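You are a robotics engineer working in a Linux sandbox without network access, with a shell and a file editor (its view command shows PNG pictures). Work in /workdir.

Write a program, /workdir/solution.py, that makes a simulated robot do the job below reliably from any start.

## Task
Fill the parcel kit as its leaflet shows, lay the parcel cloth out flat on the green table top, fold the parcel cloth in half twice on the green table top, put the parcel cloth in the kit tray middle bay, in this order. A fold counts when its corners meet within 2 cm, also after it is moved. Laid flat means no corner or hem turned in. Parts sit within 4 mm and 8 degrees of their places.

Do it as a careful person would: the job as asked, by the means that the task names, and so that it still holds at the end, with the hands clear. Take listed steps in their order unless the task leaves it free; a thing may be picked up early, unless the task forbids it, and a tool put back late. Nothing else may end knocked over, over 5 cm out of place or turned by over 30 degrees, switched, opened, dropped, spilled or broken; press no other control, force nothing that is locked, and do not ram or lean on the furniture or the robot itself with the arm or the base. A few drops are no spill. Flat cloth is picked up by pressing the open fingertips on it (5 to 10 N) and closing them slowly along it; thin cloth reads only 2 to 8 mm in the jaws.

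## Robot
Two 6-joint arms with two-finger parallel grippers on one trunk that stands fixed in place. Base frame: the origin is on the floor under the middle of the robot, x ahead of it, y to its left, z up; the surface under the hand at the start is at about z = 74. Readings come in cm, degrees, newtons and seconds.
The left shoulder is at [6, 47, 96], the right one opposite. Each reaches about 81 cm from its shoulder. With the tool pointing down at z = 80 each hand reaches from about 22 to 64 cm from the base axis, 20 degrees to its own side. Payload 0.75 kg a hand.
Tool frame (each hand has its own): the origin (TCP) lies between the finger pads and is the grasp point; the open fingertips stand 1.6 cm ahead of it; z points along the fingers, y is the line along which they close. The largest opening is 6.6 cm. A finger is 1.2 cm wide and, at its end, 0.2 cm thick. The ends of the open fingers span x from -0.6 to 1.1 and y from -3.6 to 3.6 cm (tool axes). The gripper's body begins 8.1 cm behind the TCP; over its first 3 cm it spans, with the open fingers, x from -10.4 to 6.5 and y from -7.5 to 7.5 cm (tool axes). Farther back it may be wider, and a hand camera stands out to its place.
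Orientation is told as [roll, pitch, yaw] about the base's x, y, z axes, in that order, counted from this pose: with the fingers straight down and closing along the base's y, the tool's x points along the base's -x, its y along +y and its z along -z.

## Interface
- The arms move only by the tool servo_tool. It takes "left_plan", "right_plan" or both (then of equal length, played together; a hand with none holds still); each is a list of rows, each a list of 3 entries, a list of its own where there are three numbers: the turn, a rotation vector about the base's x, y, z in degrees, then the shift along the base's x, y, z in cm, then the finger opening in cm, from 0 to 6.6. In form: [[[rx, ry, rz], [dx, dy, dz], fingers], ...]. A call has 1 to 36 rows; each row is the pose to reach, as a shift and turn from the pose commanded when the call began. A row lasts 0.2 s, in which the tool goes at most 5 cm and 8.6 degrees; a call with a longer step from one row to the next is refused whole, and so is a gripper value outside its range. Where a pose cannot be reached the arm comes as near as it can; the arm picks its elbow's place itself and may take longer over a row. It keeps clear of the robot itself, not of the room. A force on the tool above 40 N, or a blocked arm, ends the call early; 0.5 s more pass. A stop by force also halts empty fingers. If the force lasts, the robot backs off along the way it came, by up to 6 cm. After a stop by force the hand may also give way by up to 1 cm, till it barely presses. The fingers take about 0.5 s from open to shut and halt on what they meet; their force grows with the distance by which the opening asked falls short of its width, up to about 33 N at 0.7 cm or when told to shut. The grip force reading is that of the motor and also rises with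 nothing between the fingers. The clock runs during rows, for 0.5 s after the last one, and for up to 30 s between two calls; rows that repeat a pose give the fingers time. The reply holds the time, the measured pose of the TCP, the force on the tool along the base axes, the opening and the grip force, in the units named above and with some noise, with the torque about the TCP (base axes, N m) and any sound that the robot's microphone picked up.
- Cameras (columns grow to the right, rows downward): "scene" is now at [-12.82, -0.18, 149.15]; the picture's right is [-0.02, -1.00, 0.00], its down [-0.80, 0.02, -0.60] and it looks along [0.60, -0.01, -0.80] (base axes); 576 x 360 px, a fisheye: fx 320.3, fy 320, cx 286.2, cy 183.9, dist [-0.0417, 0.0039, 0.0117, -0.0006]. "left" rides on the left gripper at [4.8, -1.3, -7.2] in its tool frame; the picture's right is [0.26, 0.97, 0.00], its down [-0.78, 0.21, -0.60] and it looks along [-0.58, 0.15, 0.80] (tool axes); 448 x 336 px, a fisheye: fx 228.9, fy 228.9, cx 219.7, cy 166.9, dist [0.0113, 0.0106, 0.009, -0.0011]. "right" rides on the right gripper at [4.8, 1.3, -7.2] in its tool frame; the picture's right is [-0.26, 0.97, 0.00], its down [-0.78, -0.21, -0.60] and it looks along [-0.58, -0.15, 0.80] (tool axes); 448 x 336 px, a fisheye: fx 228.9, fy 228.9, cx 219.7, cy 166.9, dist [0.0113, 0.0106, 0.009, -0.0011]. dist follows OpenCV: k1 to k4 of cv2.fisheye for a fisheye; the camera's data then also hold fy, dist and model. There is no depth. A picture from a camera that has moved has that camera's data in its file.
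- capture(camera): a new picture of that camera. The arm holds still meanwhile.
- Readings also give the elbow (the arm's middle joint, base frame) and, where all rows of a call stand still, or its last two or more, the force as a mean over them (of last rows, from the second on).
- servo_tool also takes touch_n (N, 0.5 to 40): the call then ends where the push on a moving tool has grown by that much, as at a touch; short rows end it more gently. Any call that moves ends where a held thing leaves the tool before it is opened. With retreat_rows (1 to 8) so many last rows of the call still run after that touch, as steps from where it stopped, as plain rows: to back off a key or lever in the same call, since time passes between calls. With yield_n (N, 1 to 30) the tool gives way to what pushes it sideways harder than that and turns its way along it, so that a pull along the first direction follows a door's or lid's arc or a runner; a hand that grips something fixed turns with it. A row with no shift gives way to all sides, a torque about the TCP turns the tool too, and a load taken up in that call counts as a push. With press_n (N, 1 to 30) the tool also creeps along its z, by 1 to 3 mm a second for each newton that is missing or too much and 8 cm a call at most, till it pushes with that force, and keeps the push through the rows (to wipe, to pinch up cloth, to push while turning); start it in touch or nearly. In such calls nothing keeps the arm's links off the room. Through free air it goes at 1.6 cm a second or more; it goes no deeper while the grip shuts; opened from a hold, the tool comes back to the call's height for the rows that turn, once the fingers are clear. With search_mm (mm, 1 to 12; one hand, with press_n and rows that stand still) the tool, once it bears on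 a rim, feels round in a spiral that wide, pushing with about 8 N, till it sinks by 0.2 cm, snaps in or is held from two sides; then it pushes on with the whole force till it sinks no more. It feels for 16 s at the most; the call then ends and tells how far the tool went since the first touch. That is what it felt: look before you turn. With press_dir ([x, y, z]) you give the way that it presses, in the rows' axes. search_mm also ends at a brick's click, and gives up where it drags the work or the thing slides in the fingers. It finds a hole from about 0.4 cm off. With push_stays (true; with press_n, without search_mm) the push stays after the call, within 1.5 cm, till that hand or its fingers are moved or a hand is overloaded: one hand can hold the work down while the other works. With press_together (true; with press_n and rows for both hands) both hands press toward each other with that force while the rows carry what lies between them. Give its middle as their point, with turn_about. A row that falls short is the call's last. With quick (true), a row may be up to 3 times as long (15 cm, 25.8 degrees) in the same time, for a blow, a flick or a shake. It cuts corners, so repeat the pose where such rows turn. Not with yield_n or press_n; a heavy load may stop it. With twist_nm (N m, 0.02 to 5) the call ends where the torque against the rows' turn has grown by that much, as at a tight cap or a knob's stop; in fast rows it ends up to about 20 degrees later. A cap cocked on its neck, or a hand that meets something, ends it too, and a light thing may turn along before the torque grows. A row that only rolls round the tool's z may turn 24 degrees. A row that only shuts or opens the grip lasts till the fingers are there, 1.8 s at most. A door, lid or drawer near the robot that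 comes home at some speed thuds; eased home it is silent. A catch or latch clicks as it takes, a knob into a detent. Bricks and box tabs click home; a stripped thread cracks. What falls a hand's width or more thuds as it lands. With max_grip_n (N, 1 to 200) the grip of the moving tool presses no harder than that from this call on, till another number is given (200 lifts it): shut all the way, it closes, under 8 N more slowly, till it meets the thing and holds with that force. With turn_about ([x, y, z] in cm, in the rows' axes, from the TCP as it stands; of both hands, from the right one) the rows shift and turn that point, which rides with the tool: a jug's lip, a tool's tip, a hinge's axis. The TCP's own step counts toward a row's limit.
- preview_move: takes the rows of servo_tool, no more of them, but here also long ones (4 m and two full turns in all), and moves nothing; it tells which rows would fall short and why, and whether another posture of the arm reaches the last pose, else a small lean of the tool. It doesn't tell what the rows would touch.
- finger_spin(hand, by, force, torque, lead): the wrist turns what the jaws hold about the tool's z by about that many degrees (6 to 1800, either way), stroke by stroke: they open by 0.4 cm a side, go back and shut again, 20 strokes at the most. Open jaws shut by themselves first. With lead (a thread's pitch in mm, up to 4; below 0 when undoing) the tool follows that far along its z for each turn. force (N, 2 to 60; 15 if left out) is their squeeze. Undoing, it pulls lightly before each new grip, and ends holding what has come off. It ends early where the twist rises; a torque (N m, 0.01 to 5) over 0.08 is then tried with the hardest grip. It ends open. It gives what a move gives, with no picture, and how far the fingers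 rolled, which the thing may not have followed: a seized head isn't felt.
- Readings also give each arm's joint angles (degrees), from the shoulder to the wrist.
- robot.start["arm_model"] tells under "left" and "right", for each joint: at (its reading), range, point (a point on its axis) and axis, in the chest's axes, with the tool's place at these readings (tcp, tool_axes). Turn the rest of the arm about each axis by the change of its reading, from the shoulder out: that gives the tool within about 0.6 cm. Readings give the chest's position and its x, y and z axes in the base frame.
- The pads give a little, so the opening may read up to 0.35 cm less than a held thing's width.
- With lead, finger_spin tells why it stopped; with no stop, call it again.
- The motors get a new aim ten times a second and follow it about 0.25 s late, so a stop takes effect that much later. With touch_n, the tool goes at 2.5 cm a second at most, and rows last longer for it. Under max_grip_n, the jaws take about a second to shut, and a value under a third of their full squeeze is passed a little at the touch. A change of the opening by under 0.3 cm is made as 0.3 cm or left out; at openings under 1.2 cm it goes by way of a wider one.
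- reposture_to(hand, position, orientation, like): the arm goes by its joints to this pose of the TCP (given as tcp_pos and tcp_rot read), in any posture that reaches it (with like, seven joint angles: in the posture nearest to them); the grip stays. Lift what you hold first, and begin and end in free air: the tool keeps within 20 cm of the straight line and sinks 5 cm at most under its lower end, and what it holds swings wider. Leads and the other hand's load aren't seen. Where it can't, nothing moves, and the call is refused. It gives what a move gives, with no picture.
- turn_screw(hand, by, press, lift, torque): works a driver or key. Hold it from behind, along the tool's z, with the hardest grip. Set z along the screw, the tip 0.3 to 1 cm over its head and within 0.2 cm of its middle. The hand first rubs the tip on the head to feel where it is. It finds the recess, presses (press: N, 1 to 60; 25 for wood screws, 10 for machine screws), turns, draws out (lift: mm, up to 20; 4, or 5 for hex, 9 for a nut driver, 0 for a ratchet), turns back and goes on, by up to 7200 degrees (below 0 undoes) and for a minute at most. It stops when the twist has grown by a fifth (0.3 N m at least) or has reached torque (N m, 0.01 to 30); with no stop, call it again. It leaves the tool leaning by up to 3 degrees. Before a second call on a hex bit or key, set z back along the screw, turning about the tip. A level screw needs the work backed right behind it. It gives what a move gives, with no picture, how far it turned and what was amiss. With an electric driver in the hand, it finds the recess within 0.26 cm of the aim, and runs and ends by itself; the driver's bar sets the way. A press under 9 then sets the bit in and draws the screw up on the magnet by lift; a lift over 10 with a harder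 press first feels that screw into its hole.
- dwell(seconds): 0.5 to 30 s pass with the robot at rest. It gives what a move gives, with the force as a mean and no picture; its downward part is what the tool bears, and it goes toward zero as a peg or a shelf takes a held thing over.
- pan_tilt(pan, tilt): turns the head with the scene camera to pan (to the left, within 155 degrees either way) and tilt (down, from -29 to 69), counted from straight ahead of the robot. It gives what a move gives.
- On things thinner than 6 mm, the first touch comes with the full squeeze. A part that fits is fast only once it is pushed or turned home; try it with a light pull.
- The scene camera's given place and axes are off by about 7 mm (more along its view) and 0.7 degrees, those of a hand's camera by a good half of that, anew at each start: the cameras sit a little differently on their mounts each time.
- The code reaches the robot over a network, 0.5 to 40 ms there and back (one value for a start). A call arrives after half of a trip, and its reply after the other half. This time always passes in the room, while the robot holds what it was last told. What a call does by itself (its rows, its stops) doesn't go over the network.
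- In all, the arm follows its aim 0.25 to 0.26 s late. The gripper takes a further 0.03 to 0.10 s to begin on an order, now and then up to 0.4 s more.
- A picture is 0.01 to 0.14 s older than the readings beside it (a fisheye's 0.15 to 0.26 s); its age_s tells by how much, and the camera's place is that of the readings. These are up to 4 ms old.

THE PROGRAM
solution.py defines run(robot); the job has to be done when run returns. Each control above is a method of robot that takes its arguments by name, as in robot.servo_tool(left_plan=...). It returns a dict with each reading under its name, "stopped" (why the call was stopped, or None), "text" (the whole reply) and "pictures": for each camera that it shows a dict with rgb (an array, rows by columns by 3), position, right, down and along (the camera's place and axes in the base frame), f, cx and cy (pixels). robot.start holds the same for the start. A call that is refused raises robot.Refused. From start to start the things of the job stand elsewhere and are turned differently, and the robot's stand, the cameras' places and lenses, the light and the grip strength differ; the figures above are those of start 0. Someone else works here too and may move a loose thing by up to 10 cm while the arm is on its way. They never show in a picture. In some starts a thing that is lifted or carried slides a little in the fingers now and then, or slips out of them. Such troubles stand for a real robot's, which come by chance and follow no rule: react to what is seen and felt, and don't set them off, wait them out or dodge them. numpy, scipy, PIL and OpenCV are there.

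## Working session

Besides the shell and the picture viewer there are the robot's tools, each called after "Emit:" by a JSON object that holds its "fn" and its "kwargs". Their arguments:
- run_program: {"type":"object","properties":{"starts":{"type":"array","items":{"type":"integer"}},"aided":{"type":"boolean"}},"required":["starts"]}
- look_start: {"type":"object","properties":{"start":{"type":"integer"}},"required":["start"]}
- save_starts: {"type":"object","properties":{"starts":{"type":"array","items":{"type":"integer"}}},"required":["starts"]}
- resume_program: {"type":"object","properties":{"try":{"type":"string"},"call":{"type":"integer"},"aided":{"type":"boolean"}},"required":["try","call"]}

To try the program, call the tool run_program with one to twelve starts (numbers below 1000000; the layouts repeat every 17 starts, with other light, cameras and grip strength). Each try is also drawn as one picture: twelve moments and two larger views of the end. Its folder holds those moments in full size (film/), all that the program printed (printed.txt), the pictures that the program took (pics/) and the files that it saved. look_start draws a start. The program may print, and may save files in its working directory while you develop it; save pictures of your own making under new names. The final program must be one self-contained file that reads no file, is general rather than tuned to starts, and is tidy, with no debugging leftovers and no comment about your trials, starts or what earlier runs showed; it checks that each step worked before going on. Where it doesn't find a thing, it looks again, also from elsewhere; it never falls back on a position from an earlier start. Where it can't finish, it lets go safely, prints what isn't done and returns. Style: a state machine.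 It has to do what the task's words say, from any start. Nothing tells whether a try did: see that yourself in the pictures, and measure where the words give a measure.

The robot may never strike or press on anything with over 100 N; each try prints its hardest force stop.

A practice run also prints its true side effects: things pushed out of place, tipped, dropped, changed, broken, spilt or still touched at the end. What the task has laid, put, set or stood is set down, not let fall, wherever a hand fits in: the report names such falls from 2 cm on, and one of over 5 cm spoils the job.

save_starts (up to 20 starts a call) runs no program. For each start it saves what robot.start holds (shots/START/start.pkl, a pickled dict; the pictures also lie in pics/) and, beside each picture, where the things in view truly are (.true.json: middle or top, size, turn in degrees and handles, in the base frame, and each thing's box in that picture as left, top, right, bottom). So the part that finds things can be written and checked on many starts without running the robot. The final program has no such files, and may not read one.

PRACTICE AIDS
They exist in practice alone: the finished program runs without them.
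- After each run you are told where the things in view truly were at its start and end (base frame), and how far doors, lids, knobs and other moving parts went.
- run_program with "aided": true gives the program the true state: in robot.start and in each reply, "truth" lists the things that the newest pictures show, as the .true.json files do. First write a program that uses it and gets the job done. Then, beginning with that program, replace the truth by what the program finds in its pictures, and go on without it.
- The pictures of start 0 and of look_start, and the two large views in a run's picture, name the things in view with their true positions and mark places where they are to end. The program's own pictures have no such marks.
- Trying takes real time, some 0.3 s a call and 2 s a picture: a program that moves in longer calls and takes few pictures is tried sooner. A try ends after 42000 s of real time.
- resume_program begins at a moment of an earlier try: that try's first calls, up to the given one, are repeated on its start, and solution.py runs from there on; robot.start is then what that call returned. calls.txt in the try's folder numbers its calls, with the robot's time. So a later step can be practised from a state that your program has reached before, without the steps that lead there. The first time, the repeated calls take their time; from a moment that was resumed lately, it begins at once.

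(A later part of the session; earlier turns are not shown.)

```bash
cd /workdir && sed -n 17,330p src/a_base.py | grep -v '^$' | awk '/^def lowest_tip/,/^def [a-k,m-z]/' | head -20; sed -n 17,330p src/a_base.py | grep -v '^$' | awk '/^class Arm/,0' | grep -v '# DBG' | cut -c1-170; grep -n '^PAD' src/*.py
```

```text
def lowest_tip(poses, opening=0.0):
    return apply(poses, mesh((-0.6, 1.1), (-opening / 2, opening / 2), [TIP]))[..., 2].min(-1)
def backed(poses, distance):
class Arm:
    """Kinematics, shape, calibration and servo state of one arm."""
    BODY = np.array([[x, y, -9.2, 2.4] for x in (-1.3, 1.3) for y in (-5.6, -2.8, 0, 2.8, 5.6)]
                    + [[-8.6, 0, -11.3, 3.0], [-5.0, 0, -12.0, 1.8], [5.2, 0, -7.9, 2.0]]
                    + [[0, 0, z, 4.0] for z in (-13.5, -17.0, -20.5)])
    def __init__(self, name, start):
        model = start["arm_model"][name]
        points, at = np.array(model["point"]), np.array(model["at"])
        self.name = name
        self.sign = np.sign(model["axis"][0][2])
        self.shoulder = points[1] + start["chest position"]
        upper = points[3] - points[1]
        self.lengths = norm(np.array([upper, points[5] - points[3], model["tcp"] - points[5]]))
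        outward = upper @ turn(2, self.sign * at[0])[:, 0]
        self.crank = np.degrees(np.arctan2(outward, upper[2])) - at[1]
        self.low, self.high = np.array(model["range"])[[0, 1, 3, 4, 5, 6]].T + [[3], [-3]]
        self.low[[0, 2, 3, 4]], self.high[[0, 2, 3]] = (-100, 21, -110, 13), (110, 160, 110)
        self.offsets = np.zeros(6)
        self.read(start)
        mount = inv(self.fk(self.q)) @ camera_pose(start["pictures"][name])
        self.mount = pose((4.83, 1.28 * np.sign(mount[1, 3]), -7.25), mount[:3, :3])
        self.command = pose(np.array(start[name + "_tcp_pos"]) + 0.9 * Z, DOWN)
        self.grip = OPEN
        self.load = self.held = self.taken = self.sight = None
        self.verified = False
        self.leads = np.zeros(6)
        # Per joint: friction's dead band, sag per N m of weight, and what else it trails by just here.
        self.trail = np.array([[0.23, 0.43, 0.43, 0.14, 0.11, 0.38], [0, 0.14, 0.15, 0.9, 0.9, 0], [0] * 6])
        self.doubt = np.diag(np.r_[[0.3] * 6, 0.25 * self.trail[0], [0, 0.04, 0.04, 0.4, 0.4, 0.4], [0.1] * 6] ** 2)
        self.park = pose([24, 58 * np.sign(self.shoulder[1]), 106], tool(20 * np.sign(self.shoulder[1])))
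    def read(self, reply):
        roll, pitch, yaw = reply[self.name + "_tcp_rot"]
        self.q = self.ik(pose(reply[self.name + "_tcp_pos"], tool(yaw, pitch, roll)))[0]
        self.width = reply[self.name + "_gripper_width"]
        self.force = np.array(reply[self.name + "_contact_force"])
    @property
    def joints(self):
        return self.q + self.offsets
    @property
    def tcp(self):
        return self.fk(self.joints)
    def chain(self, q):
        """Elbow, wrist and tool pose."""
        yaw = turn(2, self.sign * q[..., 0])
        elbow = self.shoulder + self.lengths[0] * (yaw @ turn(1, q[..., 1] + self.crank))[..., 2]
        forearm = yaw @ turn(1, q[..., 1] + q[..., 2])
        wrist = elbow + self.lengths[1] * forearm[..., 2]
        R = forearm @ turn(2, self.sign * q[..., 3]) @ turn(1, q[..., 4]) @ turn(2, self.sign * q[..., 5])
        return elbow, wrist, pose(wrist + self.lengths[2] * R[..., 2], R)
    def fk(self, q):
        return self.chain(q)[2]
    def ik(self, T):
        """Joint angles, and how many degrees they keep from their limits (below 0: out of reach)."""
        upper, fore, hand = self.lengths
        wrist = pos(T) - hand * T[..., :3, 2] - self.shoulder
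        cosine = (norm(wrist) ** 2 - upper ** 2 - fore ** 2) / (2 * upper * fore)
        bend = np.arccos(np.clip(cosine, -1, 1))
        lean = (np.arctan2(norm(wrist[..., :2]), wrist[..., 2])
                - np.arctan2(fore * np.sin(bend), upper + fore * np.cos(bend)))
        yaw, lean, bend = heading(wrist), np.degrees(lean), np.degrees(bend)
        M = np.swapaxes(turn(2, yaw) @ turn(1, lean + bend), -1, -2) @ T[..., :3, :3]
        q = np.stack([self.sign * yaw, lean - self.crank, bend + self.crank,
                      self.sign * heading(M[..., :, 2]),
                      np.degrees(np.arccos(np.clip(M[..., 2, 2], -1, 1))),
                      self.sign * np.degrees(np.arctan2(M[..., 2, 1], -M[..., 2, 0]))], -1)
        return q, np.minimum(q - self.offsets - self.low, self.high + self.offsets - q).min(-1)
    def balls(self, T, opening):
        """Centres and radii of balls that cover the arm with its tool at T."""
        fingers = np.vstack(finger_points(opening, (TIP, 0.7, -0.3, -1.5, -3.0, -4.5, -6.0)))
        elbow, wrist, _ = self.chain(self.ik(T)[0])
        share = np.linspace(0, 1, 7)[:, None]
        links = [a[..., None, :] * (1 - share) + b[..., None, :] * share
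                 for a, b in ((wrist, elbow), (elbow, (elbow + self.shoulder) / 2))]
        centres = np.concatenate([apply(T, np.vstack([fingers, self.BODY[:, :3]]))] + links, -2)
        return centres, np.r_[np.zeros(len(fingers)), self.BODY[:, 3], [4.0] * 14]
    def hand(self, T):
        """The balls that cover the open hand alone."""
        centres, radii = self.balls(T, OPEN)
        return centres[:-14], radii[:-14]
    def line(self, A, B, step=3.0):
        """Joint angles along the straight way from A to B, with gentle ends."""
        spin = rotvec(B[:3, :3] @ A[:3, :3].T)
        shares = eased(max(norm(pos(B) - pos(A)) / step, norm(spin) / min(6.5, 4 * step)))
        return self.ik(np.array([pose(pos(A) + s * (pos(B) - pos(A)), rot(s * spin) @ A[:3, :3]) for s in shares]))[0]
    def sweep(self, a, b):
        """Joint angles along the straight way from joint angles a to b."""
        T = self.fk(np.linspace(a, b, 13))
        spins = [norm(rotvec(R)) for R in T[1:, :3, :3] @ T[:-1, :3, :3].swapaxes(1, 2)]
        rows = 12 * max(norm(np.diff(pos(T), axis=0)).max() / 3.8, max(spins) / 6.5)
        return a + eased(rows)[:, None] * (b - a)
    def weight(self, q):
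        """The torque of the arm's weight on each joint."""
        elbow, wrist, T = self.chain(q)
        yaw = turn(2, self.sign * q[..., 0])
        forearm = yaw @ turn(1, q[..., 1] + q[..., 2])
        masses = (((self.shoulder + elbow) / 2, 0.8), ((elbow + wrist) / 2, 0.73), (wrist, 0.12),
                  (apply(T, [[-0.5, 0, -11]])[..., 0, :], 0.75))
        joints = ((yaw[..., 1], self.shoulder, 0), (yaw[..., 1], elbow, 1), (self.sign * forearm[..., 2], wrist, 3),
                  ((forearm @ turn(2, self.sign * q[..., 3]))[..., 1], wrist, 3), (self.sign * T[..., :3, 2], wrist, 3))
        torques = [sum(-0.0981 * mass * np.cross(axis, centre - point)[..., 2] for centre, mass in masses[first:])
                   for axis, point, first in joints]
        return np.stack([0 * torques[0]] + torques, -1)
    def pressing(self, q, force):
        """The joint angles to aim at so that the tool, held up at q, presses straight down."""
        levers = np.degrees(self.fk(q + 0.01 * np.eye(6))[:, 2, 3] - self.fk(q)[2, 3])
        return q - force * levers * self.trail[1]
    def commands(self, path):
        """The poses to command for a path, leading each joint by what it trails."""
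        moves = np.diff(np.vstack([self.joints, path]), axis=0)
        leads = np.sign(moves) * (np.abs(moves) > 0.012)
        for k in range(1, len(path)):
            if not moves[k].any():
                leads[k] = leads[k - 1]
        if np.abs(moves).sum(0).max() < 1:
            leads *= np.where(leads * self.leads < 0, 0.65, 1)
        self.leads = leads[-1]
        share = np.exp(-np.abs(moves).sum(0).max() / 40)
        kept = np.r_[np.ones(18), [share] * 6]
        self.trail[2] *= share
        self.doubt = self.doubt * np.outer(kept, kept) + (1 - share ** 2) * np.diag(
            np.r_[np.zeros(6), 0.15 * self.trail[0], np.zeros(6), [0.11] * 6] ** 2)
        band, sag, rest = self.trail
        return self.fk(path - self.offsets + leads * band - sag * self.weight(path) - rest)
    def learn(self, moved):
        """Updates the supposed command and the trailing from where a free move came to rest."""
        q = self.ik(self.command)[0]
        slopes = [(self.ik(nudged(self.command, 0.01 * e))[0] - q) / 0.01 for e in np.eye(6)]
        factors = np.array([-np.sign(self.leads), self.weight(self.joints), np.ones(6)])
        H = np.hstack([np.array(slopes).T] + [np.diag(f) for f in factors])
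        noise = np.diag(np.where((self.leads * moved > 0.03) & (np.abs(self.leads) == 1), 0.05, 1.5 * self.trail[0]) ** 2)
        miss = self.q - q - (factors * self.trail).sum(0)
        spread = H @ self.doubt @ H.T + noise
        if miss @ inv(spread) @ miss > 60:
            self.command = self.fk(q + miss)
            self.distrust()
            return
        gain = self.doubt @ H.T @ inv(spread)
        self.command = nudged(self.command, gain[:6] @ miss)
        self.trail += (gain[6:] @ miss).reshape(3, 6)
        self.trail[0] = np.clip(self.trail[0], 0.02, 1.0)
        self.doubt += np.diag([1e-5] * 6 + [1e-4] * 6 + [0] * 6 + [3e-4] * 6) - gain @ H @ self.doubt
    def resync(self):
        """After a stop the command is only known to be near the reading."""
        self.command = self.fk(self.q - self.trail[1] * self.weight(self.joints))
        self.distrust()
    def distrust(self):
        self.doubt[:6], self.doubt[:, :6] = 0, 0
        self.doubt[:6, :6] = np.diag([1.5] * 3 + [0.8] * 3) ** 2
def nudged(T, by):
    return pose(pos(T) + by[3:], T[:3, :3] @ rot(by[:3]))
def eased(rows):
    """Shares of a way that takes so many rows at full speed, slower at both ends."""
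    steps = np.r_[0.45, np.ones(int(np.ceil(max(rows - 1.2, 0)))), 0.55, 0.2]
    return np.cumsum(steps) / steps.sum()
def camera_pose(picture):
    u, _, v = np.linalg.svd(np.array([picture["right"], picture["down"], picture["along"]], float).T)
    return pose(picture["position"], u @ v)
src/a_base.py:21:PAD = np.array([0.25, 0.0, TIP])
```

```bash
cd /workdir; ls; ls src dev | head -150; wc src/*.py
```

```text
dev
pics
runs
shots
solution.py
src
src_014
src_015
src_016
src_016b
src_017
src_020
src_021
src_022
src_023
src_025
start0
dev:
__pycache__
a1.py
bench.pkl
build.py
cal1.pkl
cal1.py
cal2.py
cal2g.py
cal3.py
cal4.py
cal_0.pkl
cal_10.pkl
cal_7.pkl
cam.py
carve.py
ck.py
col.py
crop.py
cv.py
d1.py
dbg.py
e1.py
e10.py
e11.py
e12.py
e13.py
e2.py
e3.py
e4.py
e5.py
e6.py
e7.py
e8.py
e8_tail.py
e9.py
e9_tail.py
fake.py
fit0.py
flatlog.py
hangs.py
inhand.pkl
inhand_fits.pkl
jit.py
kin.py
lib.py
m.py
ol.py
outlines.pkl
prim.py
q1.py
queue.json
resume.txt
rounds.py
s1.py
s2.py
s3.out
s3.py
sim.py
strat.py
t1.py
t10.py
t11.py
t12.py
t13.py
t14.py
t15.py
t16.py
t17.py
t18.py
t19.py
t2.py
t20.py
t21.py
t22.py
t23.py
t24.py
t25.py
t26.py
t27.py
t28.py
t3.py
t30.py
t31.py
t32.py
t33.py
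t34.py
t35.py
t36.py
t37.py
t38.py
t39.py
t4.py
t40.py
t41.py
t42.py
t43.py
t44.py
t45.py
t46.py
t47.py
t48.py
t49.py
t5.py
t50.py
t51.py
t52.py
t53.py
t54.py
t55.py
t56.py
t57.py
t58.py
t59.py
t6.py
t60.py
t61.py
t62.py
t63.py
t64.py
t7.py
t8.py
t9.py
tickets
tl.py
tl2.py
tops.py
tops2.py
vw.py
xl.sh
xp.py
z2.py
zoom.py
zoom1.py

src:
a_base.py
b_vision.py
c_calib.py
d_rig.py
e_find.py
e_outline.py
f_kit.py
g_cloth.py
h_cloth.py
z_job.py
   327   1807  13668 src/a_base.py
   565   3701  28974 src/b_vision.py
    58    299   2705 src/c_calib.py
   318   1826  16112 src/d_rig.py
   278   1863  15356 src/e_find.py
   160   1118   9209 src/e_outline.py
   558   3614  30346 src/f_kit.py
   318   2107  16698 src/g_cloth.py
   592   4042  33823 src/h_cloth.py
   170    566   5912 src/z_job.py
  3344  20943 172803 total
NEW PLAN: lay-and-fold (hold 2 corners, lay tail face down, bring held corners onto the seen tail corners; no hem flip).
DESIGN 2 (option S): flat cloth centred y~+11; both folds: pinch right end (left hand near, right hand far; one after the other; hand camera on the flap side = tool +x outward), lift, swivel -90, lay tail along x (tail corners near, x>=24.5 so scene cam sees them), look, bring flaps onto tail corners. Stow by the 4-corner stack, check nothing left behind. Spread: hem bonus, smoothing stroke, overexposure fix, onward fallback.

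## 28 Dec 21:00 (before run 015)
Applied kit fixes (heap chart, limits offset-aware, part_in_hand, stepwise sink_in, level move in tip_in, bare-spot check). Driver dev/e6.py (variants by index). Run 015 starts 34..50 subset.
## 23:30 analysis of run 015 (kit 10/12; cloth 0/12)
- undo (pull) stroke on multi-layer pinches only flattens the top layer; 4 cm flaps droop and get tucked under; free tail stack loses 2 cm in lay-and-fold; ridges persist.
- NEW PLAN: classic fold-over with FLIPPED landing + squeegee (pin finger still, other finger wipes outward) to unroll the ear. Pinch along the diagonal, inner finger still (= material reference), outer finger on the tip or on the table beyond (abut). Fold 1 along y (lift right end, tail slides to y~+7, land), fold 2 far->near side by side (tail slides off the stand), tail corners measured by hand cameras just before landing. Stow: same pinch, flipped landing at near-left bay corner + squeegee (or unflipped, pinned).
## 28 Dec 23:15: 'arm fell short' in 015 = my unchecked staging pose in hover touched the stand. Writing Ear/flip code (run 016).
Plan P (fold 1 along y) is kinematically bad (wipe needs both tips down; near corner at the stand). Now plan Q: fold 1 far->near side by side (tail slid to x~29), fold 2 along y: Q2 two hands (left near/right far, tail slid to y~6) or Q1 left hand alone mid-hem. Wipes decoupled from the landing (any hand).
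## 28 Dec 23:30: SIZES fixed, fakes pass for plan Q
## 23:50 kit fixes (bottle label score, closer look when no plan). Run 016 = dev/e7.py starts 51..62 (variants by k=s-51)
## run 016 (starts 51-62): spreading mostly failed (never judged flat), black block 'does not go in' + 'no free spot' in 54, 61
## 29 Dec 01:45: 016 fold: hem between hands rolled back, leading finger in a loop dragged cloth. Building own offline cloth sim (dev/jit.py, dev/sim.py) to screen strategies.
## 29 Dec 03:00 model: one layer crease-lift best (0.4-0.8); two layers crease-lift long order 3.4-8.5, short order 2.8-7 (1.1-2.4 with bias); flipped infeasible. Plan: kit robust, spread robust, fold 1 crease-lift, fold 2 variants on real runs.
## 29 Dec 03:15 ideas: undo on a stack slips at the wrong interface (only top layer flattens); undo on bare floor should work. Candidates: (a) edge grip by flex-and-flip (inner finger pins, outer abuts and rises), (b) tip-aiming with right chirality, ridge left, (c) crease-lift with bias. Run 017 = primitive study.
## 29 Dec 03:35 launching run 017 (dev/e8.py, starts 63-74)
## run 017 done: spreading failed in 8/12 (5 rounds); 68,69,71,72 folded
## 29 Dec 04:45 analysis of 017: stretch stopped early (absolute lag test); pair bonuses outweighed cleanliness -> diagonal traps; fetch ruins open cloth; narrow spans 'cannot carry'; tail tucks (trailing path slack at touchdown -> front-load drag).
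Flipped abut fold 2: top layer's ear stands 2-3 cm and falls OUTWARD on release (aim short by ~3.5), bottom layer loops (loses 1-2 + 1.26). Lift the end where the BOTTOM layer protrudes (right end, tips near, usual face). Never print TEXT log lines.
## 29 Dec 04:50: sequential experiments from 017_start71 ck 241 (dev/e9.py, variants popped from dev/queue.json): flipped fold 2 (short aim, wipe), crease-lift fold 2 (1/2 hands), stow by abut pinch on the closed edge with heel at touchdown.
018: flip w=4.6 (extra 1.0) + wipe -> 1.4 cm. stow end (w5.5) -> 6 cm
019: fold again 1.6 (3d 2.0); stow abut along diagonal w4.8: lower layers loop, 2.0 (3d 3.1); wipe in bay drags packet. Next: pinch ACROSS the diagonal
020: fold 1.6 (3d 1.7) w/ wipe 5.0; stow ACROSS diagonal (d3.8, w6.4): 3 layers stay within 1.3, bottom layer slipped out of the jaws while hanging.
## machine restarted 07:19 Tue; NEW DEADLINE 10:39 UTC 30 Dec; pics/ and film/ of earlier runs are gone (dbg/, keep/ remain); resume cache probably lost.
```

```bash
cd /workdir; cat src/g_cloth.py
```

```text
# ---------------------------------------------------------------- handling cloth

LEANS = np.array([np.zeros(3)] + [angle * axis for angle in (12, 24, 36, 48) for axis in ring(12)])
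LEANED = np.array([rot(lean) for lean in LEANS])


def trailing(end, away, length, drag, slack=0.0):
    """Stops that lay hanging cloth down so that it trails from just short of end in the direction away.

    It hangs taut all the way, so its tail is dragged a little; any slack is piled up halfway along.
    """
    laid, dragged, piled = np.array([[-0.12, 0.04, 0.16, 0.33, 0.55, 0.78, 0.92], [0, 0.25, 0.6, 0.7, 0.8, 0.9, 0.97],
                                     [1, 1, 1, 1, 0, 0, 0]])[..., None]
    length -= slack
    return (end + (length * (1 - laid.clip(0)) ** 1.7 + drag * (1 - dragged)) * away
            + (length * (1 - laid) + slack * piled + 0.7) * Z)


def grazing(tips, length, run):
    """Stops that sweep hanging cloth ahead over the table, from so far before the place for its tips, and then lay it down."""
    ahead = np.r_[-run, 2.5 - run, np.array([0.11, 0.47, 0.77, 0.93, 1]) * (length + 0.5)]
    heights = np.r_[length + 5.2, length + 2.8, np.array([0.84, 0.6, 0.3, 0.1, 0]) * length + 0.7]
    return tips + ahead[:, None] * X + heights[:, None] * Z


def upright_yaw(T):
    return heading(swing(T[:3, 2], -Z) @ T[:3, 1]) - 90


def contact(T):
    """The point of the shut fingertips that bears on the table at this pose, in the tool's axes."""
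    return PAD - 0.85 * np.clip(T[..., 2, :1] / 0.2, -1, 1) * X


class Grab:
    """A pinch: the open fingertips stand about a point, and the hand moves on by its draw while they shut.

    They close along a heading, give or take the slack; the heel raises the finger on the heading's side.
    The cloth is then taken through the stops, with the hand's spins about the vertical; a stop is a
    place for the fingertips in the air, or another grab on the table.
    """

    def __init__(self, point, closing, opening, draw=np.zeros(3), slack=0, heel=0.0):
        self.point, self.closing, self.opening, self.draw, self.slack = point, closing, opening, draw, slack
        self.heel = rot(heel * turn(2, closing - 90)[:, 0])
        self.stops, self.spins = (), ()

    @property
    def shut(self):
        return self.point + self.draw

    def attitudes(self, yaw):
        """The orientations of the tool that serve at this yaw, and their costs."""
        pitches = np.arange(-48, 49, 4)
        return self.heel @ tool(yaw, pitches), (pitches / 28) ** 2

    def widen(self, by):
        """Opens it wider, on the side to which the hand draws; tells how far that moves the shut fingers."""
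        by = min(by, OPEN - self.opening)
        shift = by / 2 * unit(self.draw)
        self.point, self.draw, self.opening = self.point + shift, self.draw + shift, self.opening + by
        return 2 * shift

    @classmethod
    def skid(cls, points, closings, opening, slack=0):
        """A grab that is not shut, but slides on the table through these points."""
        grab, *stops = (cls(point, closing, opening, slack=slack) for point, closing in zip(points, closings))
        grab.stops, grab.spins = stops, np.array(closings[1:]) - closings[0]
        return grab


class Touch(Grab):
    """Fingertips that only bear on a point, so that the hand may lean any way."""

    def attitudes(self, yaw):
        return LEANED @ tool(yaw), (norm(LEANS) / 30) ** 2


class Ear:
    """A corner whose edges run along and across, with a line that leads into the cloth from so far inside them."""

    def __init__(self, tip, along, across, angle, margins):
        self.tip, self.along, self.across = tip, along, across
        self.start = tip + np.dot(margins, (along, across))
        self.way = turn(2, angle)[:2, 0] @ (along, across)

    def at(self, depth):
        return self.start + depth * self.way

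    def pinch(self, opening, heel=0.0):
        """Gathers the ear towards the inner finger, which stands still."""
        return Grab(self.at(opening / 2), heading(self.way), opening, opening / 2 * self.way, heel=heel)


class Hands:
    """Pinches cloth with one hand or both, carries it and lays it down."""

    def __init__(self, rig, cloth):
        self.rig, self.cloth = rig, cloth

    @property
    def holding(self):
        return [arm for arm in self.rig.arms if arm.grip == 0 and not arm.load and arm.width > 0.07]

    # ------------------------------------------------------------ planning

    def stances(self, arm, stop, yaw):
        """Poses and costs at a stop, for a hand that comes with about this yaw."""
        if isinstance(stop, Grab):
            _, poses, costs = zip(*self.footings(arm, stop, yaw + wrap(stop.closing + 90 - yaw, 180)))
            return np.concatenate(poses), np.concatenate(costs)
        R = LEANED @ tool(yaw)
        poses = pose(stop - R @ PAD, R)
        return poses, (norm(LEANS) / 30) ** 2 + self.rig.effort(arm, poses, poses, 1.5, [self.cloth])

    def footings(self, arm, grab, yaw):
        """For each yaw about this one: that yaw, and poses and costs for the shut fingers."""
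        for off in range(-grab.slack, grab.slack + 1, 15):
            R, costs = grab.attitudes(yaw + off)
            poses = pose(grab.point, R) @ pose(-contact(R))
            poses[:, 2, 3] += grab.point[2] - lowest_tip(poses, grab.opening)
            efforts = self.rig.effort(arm, poses, shifted(poses, 5 * Z), grab.opening, [self.cloth])
            if grab.draw.any():
                poses = shifted(poses, grab.draw)
                efforts = np.maximum(efforts, self.rig.effort(arm, poses, poses, 1.5, [self.cloth]))
            yield yaw + off, poses, costs + (off / 25) ** 2 + efforts

    def pinches(self, arm, grab):
        return [entry for flip in (-90, 90) for entry in self.footings(arm, grab, grab.closing + flip)
                if np.isfinite(entry[2]).any()]

    def ease(self, arm, grab):
        return min((costs.min() for _, _, costs in self.pinches(arm, grab)), default=np.inf)

    def courses(self, arm, grab):
        """For each yaw at which the hand can pinch: the poses and costs at the pinch and at each stop."""
        for yaw, poses, costs in self.pinches(arm, grab):
            course = [(poses, costs)]
            for stop, spin in zip(grab.stops, grab.spins):
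                course.append(self.stances(arm, stop, yaw + spin))
                if not np.isfinite(course[-1][1]).any():
                    break
            else:
                yield course

    def together(self, choices, before):
        """The cheapest cost and poses, one of each hand's choices, that keep the hands apart."""
        ranked = []
        for arm, (poses, costs) in choices.items():
            if before:
                jumps = np.abs(arm.ik(poses)[0] - arm.ik(before[arm])[0]).max(1)
                costs = np.where(jumps < 150, costs + norm(poses[:, :3, 2] - before[arm][:3, 2]), np.inf)
            best = np.argsort(costs)[:min(28, np.isfinite(costs).sum())]
            centres, radii = arm.balls(poses[best], 2.5)
            ranked.append([(costs[k], poses[k], (own, radii)) for k, own in zip(best, centres)])
        for entries in sorted(itertools.product(*ranked), key=lambda entries: sum(e[0] for e in entries)):
            if len(entries) == 1 or apart(entries[0][2], entries[1][2]) > 2.0:
                return sum(e[0] for e in entries), {arm: e[1] for arm, e in zip(choices, entries)}
        return np.inf, None

    def plan(self, grabs):
        """The cost, and the hands' poses at the pinch and at each stop."""
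        def least(courses):
            return sum(costs.min() * (0.2 if k else 1) for course in courses for k, (_, costs) in enumerate(course))

        best = (np.inf, None)
        options = itertools.product(*(list(self.courses(arm, grab)) for arm, grab in grabs.items()))
        for courses in sorted(options, key=least)[:25]:
            total, plan = 0, []
            for choices in zip(*courses):
                if max(total, least(courses)) < best[0]:
                    cost, poses = self.together(dict(zip(grabs, choices)), plan and plan[-1])
                    total += cost * (0.2 if plan else 1)
                    plan.append(poses)
            if len(plan) == len(courses[0]) and total < best[0]:
                best = (total, plan)
        return best

    def onward(self, stops):
        """The poses that take the hands on through these stops; None if there are none."""
        plan = [{arm: arm.tcp for arm in stops}]
        for own in zip(*stops.values()):
            choices = {arm: self.stances(arm, stop, upright_yaw(arm.tcp)) for arm, stop in zip(stops, own)}
            plan.append(self.together(choices, plan[-1])[1])
            if not plan[-1]:
                return None
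        return plan[1:]

    # ------------------------------------------------------------ moving

    def staging(self, arm, T, away):
        """A pose in free air, farther from the other hand, from which the tool glides to T."""
        poses = np.array([shifted(T, 1.5 * away + back * unit(arm.shoulder - pos(T)) + up * Z)
                          for back, up in ((5, 3), (5, 8), (2.5, 8), (0, 8))] + [T])
        ways = np.array([shifted(T, share * (pos(poses) - pos(T))) for share in (1, 0.7, 0.4)])
        gaps = self.rig.clearance(arm, ways.reshape(-1, 4, 4), alone=True).reshape(3, -1) + [[0], [0.5], [1]]
        return poses[np.where(arm.ik(poses)[1] > 0, np.minimum(gaps.min(0), 2.0), -np.inf).argmax()]

    def hover(self, poses, openings):
        """Brings the hands over these poses, and parks a hand that has none."""
        for arm, opening in openings.items():
            arm.grip = opening
        above = {arm: shifted(T, 5 * Z) for arm, T in poses.items()}
        goals = {arm: arm.park for arm in self.rig.arms if norm(pos(arm.tcp) - pos(arm.park)) > 3} | above
        crowded = len(above) == 2 and apart(*(arm.balls(T, OPEN) for arm, T in above.items())) < 7
        if crowded:
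            middle = np.mean([pos(T) for T in above.values()], 0)
            goals = {arm: self.staging(arm, T, unit(pos(T) - middle)) for arm, T in above.items()}
        self.rig.go_all(goals)
        if crowded:
            self.rig.glide({arm: [T] for arm, T in above.items()})

    def press(self, poses, force):
        """Presses the fingertips down at these poses; gives the poses at which they bear."""
        def push(poses):
            self.rig.must({arm: np.array([arm.pressing(arm.ik(T)[0], share * force) for share in (0, 0.4, 0.8, 1)])
                           for arm, T in poses.items()}, free=False, cloth="pressed")

        self.rig.glide({arm: [shifted(T, 0.3 * Z)] for arm, T in poses.items()}, 0.6, free=False, cloth="held")
        push(poses)
        gaps = {arm: arm.tcp[2, 3] - T[2, 3] for arm, T in poses.items()}
        others = {arm: shifted(poses[arm], (gap - 0.1 * (gap > 0)) * Z) for arm, gap in gaps.items() if abs(gap - 0.05) > 0.25}
        if others:
            push(others)
        log('pressed', [(pos(a.tcp) - pos(T), a.force, a.tcp[2, 1] * 57, a.tcp[2, 0] * 57) for a, T in poses.items()])  # DBG
        return poses | others

    def stroke(self, poses, moves, openings, force):
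        """Presses the fingertips down and draws them along, while they slowly go to these openings."""
        poses = self.press(poses, force)
        rows = int(max(abs(openings[arm] - arm.width) for arm in poses) / 0.35) + 1
        shares = np.linspace(0, 1, rows + 1)[1:, None]
        paths = {arm: np.array([arm.pressing(q, force) for q in arm.ik(shifted(T, shares * moves[arm]))[0]])
                 for arm, T in poses.items()}
        self.rig.must(paths, free=False, openings=openings, cloth="pressed", max_grip_n=200)
        log('stroked', [(pos(a.tcp) - pos(T) - moves[a], a.force, a.width) for a, T in poses.items()])  # DBG

    def drag(self, plan, force):
        """Presses the fingertips on the cloth at the plan's first poses, and slides it along through the others."""
        self.press(plan[0], force)
        for before, poses in zip(plan, plan[1:]):
            self.rig.glide({arm: [shifted(T, (arm.tcp - before[arm])[2, 3] * Z)] for arm, T in poses.items()},
                           1.8, force, free=False, cloth="pressed")
            log('dragged', [(pos(a.tcp) - pos(T), a.force, np.degrees(np.arccos(-T[2, 2]))) for a, T in poses.items()])  # DBG
        self.lift(plan[0], 7)

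    def lift(self, arms, height):
        """Raises the fingertips to this height, whether or not the pleats stay in them."""
        self.rig.glide({arm: [shifted(arm.tcp, (TABLE + height - lowest_tip(arm.tcp)) * Z)] for arm in arms},
                       0.9, free=False, cloth="held")

    def take(self, grabs, poses, least, most=None):
        """Pinches until the hands hold cloth at least so thick, and none holds more than its most."""
        for attempt in range(4):
            starts = {arm: shifted(T, -grabs[arm].draw) for arm, T in poses.items()}
            self.rig.glide({arm: [shifted(T, Z)] for arm, T in starts.items()})
            self.stroke(starts, {arm: grabs[arm].draw for arm in poses}, dict.fromkeys(poses, 0), 9 + attempt)
            self.lift(poses, 2.0)
            log('lifted', attempt, [(a.name, grabs[a].opening, a.width) for a in poses]); dbg.shots(self, 'pinched')  # DBG
            poses = {arm: T for arm, T in poses.items() if arm.width < 0.07
                     or attempt < 2 and not least <= arm.width <= (most or {}).get(arm, OPEN)}
            if not poses:
                return
            if any(grabs[arm].draw.any() for arm in poses):
                self.undo(grabs, poses)
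            poses = {arm: shifted(T, grabs[arm].widen(0.4)) for arm, T in poses.items()}
            self.rig.fingers({arm: grabs[arm].opening for arm in poses})
        raise Retry("a pinch caught no cloth")

    def carry(self, plan, step=2.0, free=False):
        if not plan:
            raise Retry("the hands cannot carry the cloth that way")
        self.rig.glide({arm: [poses[arm] for poses in plan] for arm in plan[0]}, step, free=free, cloth="held")
        if len(self.holding) < len(plan[0]):
            raise Retry("the cloth has left the fingers")

    def stretch(self, poses):
        """Draws the hands apart along y until the cloth holds them back; tells how far apart they are then."""
        (left, right), lags = self.rig.arms, []
        for _ in range(22):
            poses = {left: shifted(poses[left], 0.8 * Y), right: shifted(poses[right], -0.8 * Y)}
            self.carry([poses], 1.0)
            span = norm(apply(left.tcp, PAD) - apply(right.tcp, PAD))
            lags.append((poses[left] - poses[right] - left.tcp + right.tcp)[1, 3])
            if lags[-1] > min(lags) + 0.8 or span > 41:
                break
        log('stretch', span, lags)  # DBG
        return span

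    def undo(self, grabs, poses):
        """Opens the fingers while they press, which smooths the cloth between them."""
        self.stroke(poses, {arm: -grabs[arm].draw for arm in poses}, {arm: grabs[arm].opening for arm in poses}, 6)
        self.lift(poses, 1.8)

    def lay(self, grabs, plan):
        """Carries the cloth along the plan, undoes the pinches at its end, and draws the hands back."""
        self.carry(plan and plan[:-1] + [{arm: shifted(T, up * Z) for arm, T in plan[-1].items()} for up in (2.4, 0.9)], 1.7)
        dbg.shots(self, 'landing')  # DBG
        self.undo(grabs, plan[-1])
        self.rig.glide({arm: [shifted(arm.tcp, 7 * Z)] for arm in grabs})

    def loosen(self, arms, opening, move, way_out):
        """Opens the fingers a little while the hands make a small move, and draws them out of the cloth."""
        self.rig.glide({arm: [shifted(arm.tcp, move)] for arm in arms}, norm(move) / 4, free=False, cloth="held",
                       openings=dict.fromkeys(arms, opening))
        self.rig.glide({arm: [shifted(arm.tcp, way_out), shifted(arm.tcp, way_out + 6 * Z)] for arm in arms},
                       1.5, free=False, cloth="held")

    def wipe(self, grabs, poses):
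        """Smooths ears outward: of each hand, the inner finger pins the cloth while the other sweeps over it."""
        self.rig.glide({arm: [shifted(T, 3.5 * Z)] for arm, T in poses.items()}, 1.5, openings=dict.fromkeys(poses, 0.9))
        self.stroke(poses, {arm: -0.86 * grabs[arm].draw for arm in poses}, dict.fromkeys(poses, OPEN), 5)
        self.lift(poses, 8)

    def release(self, arms):
        self.rig.fingers({arm: 4.0 for arm in arms}, step=1.5)
        self.rig.glide({arm: [shifted(arm.tcp, 2 * Z), shifted(arm.tcp, 9 * Z)] for arm in arms}, 1.8)
```

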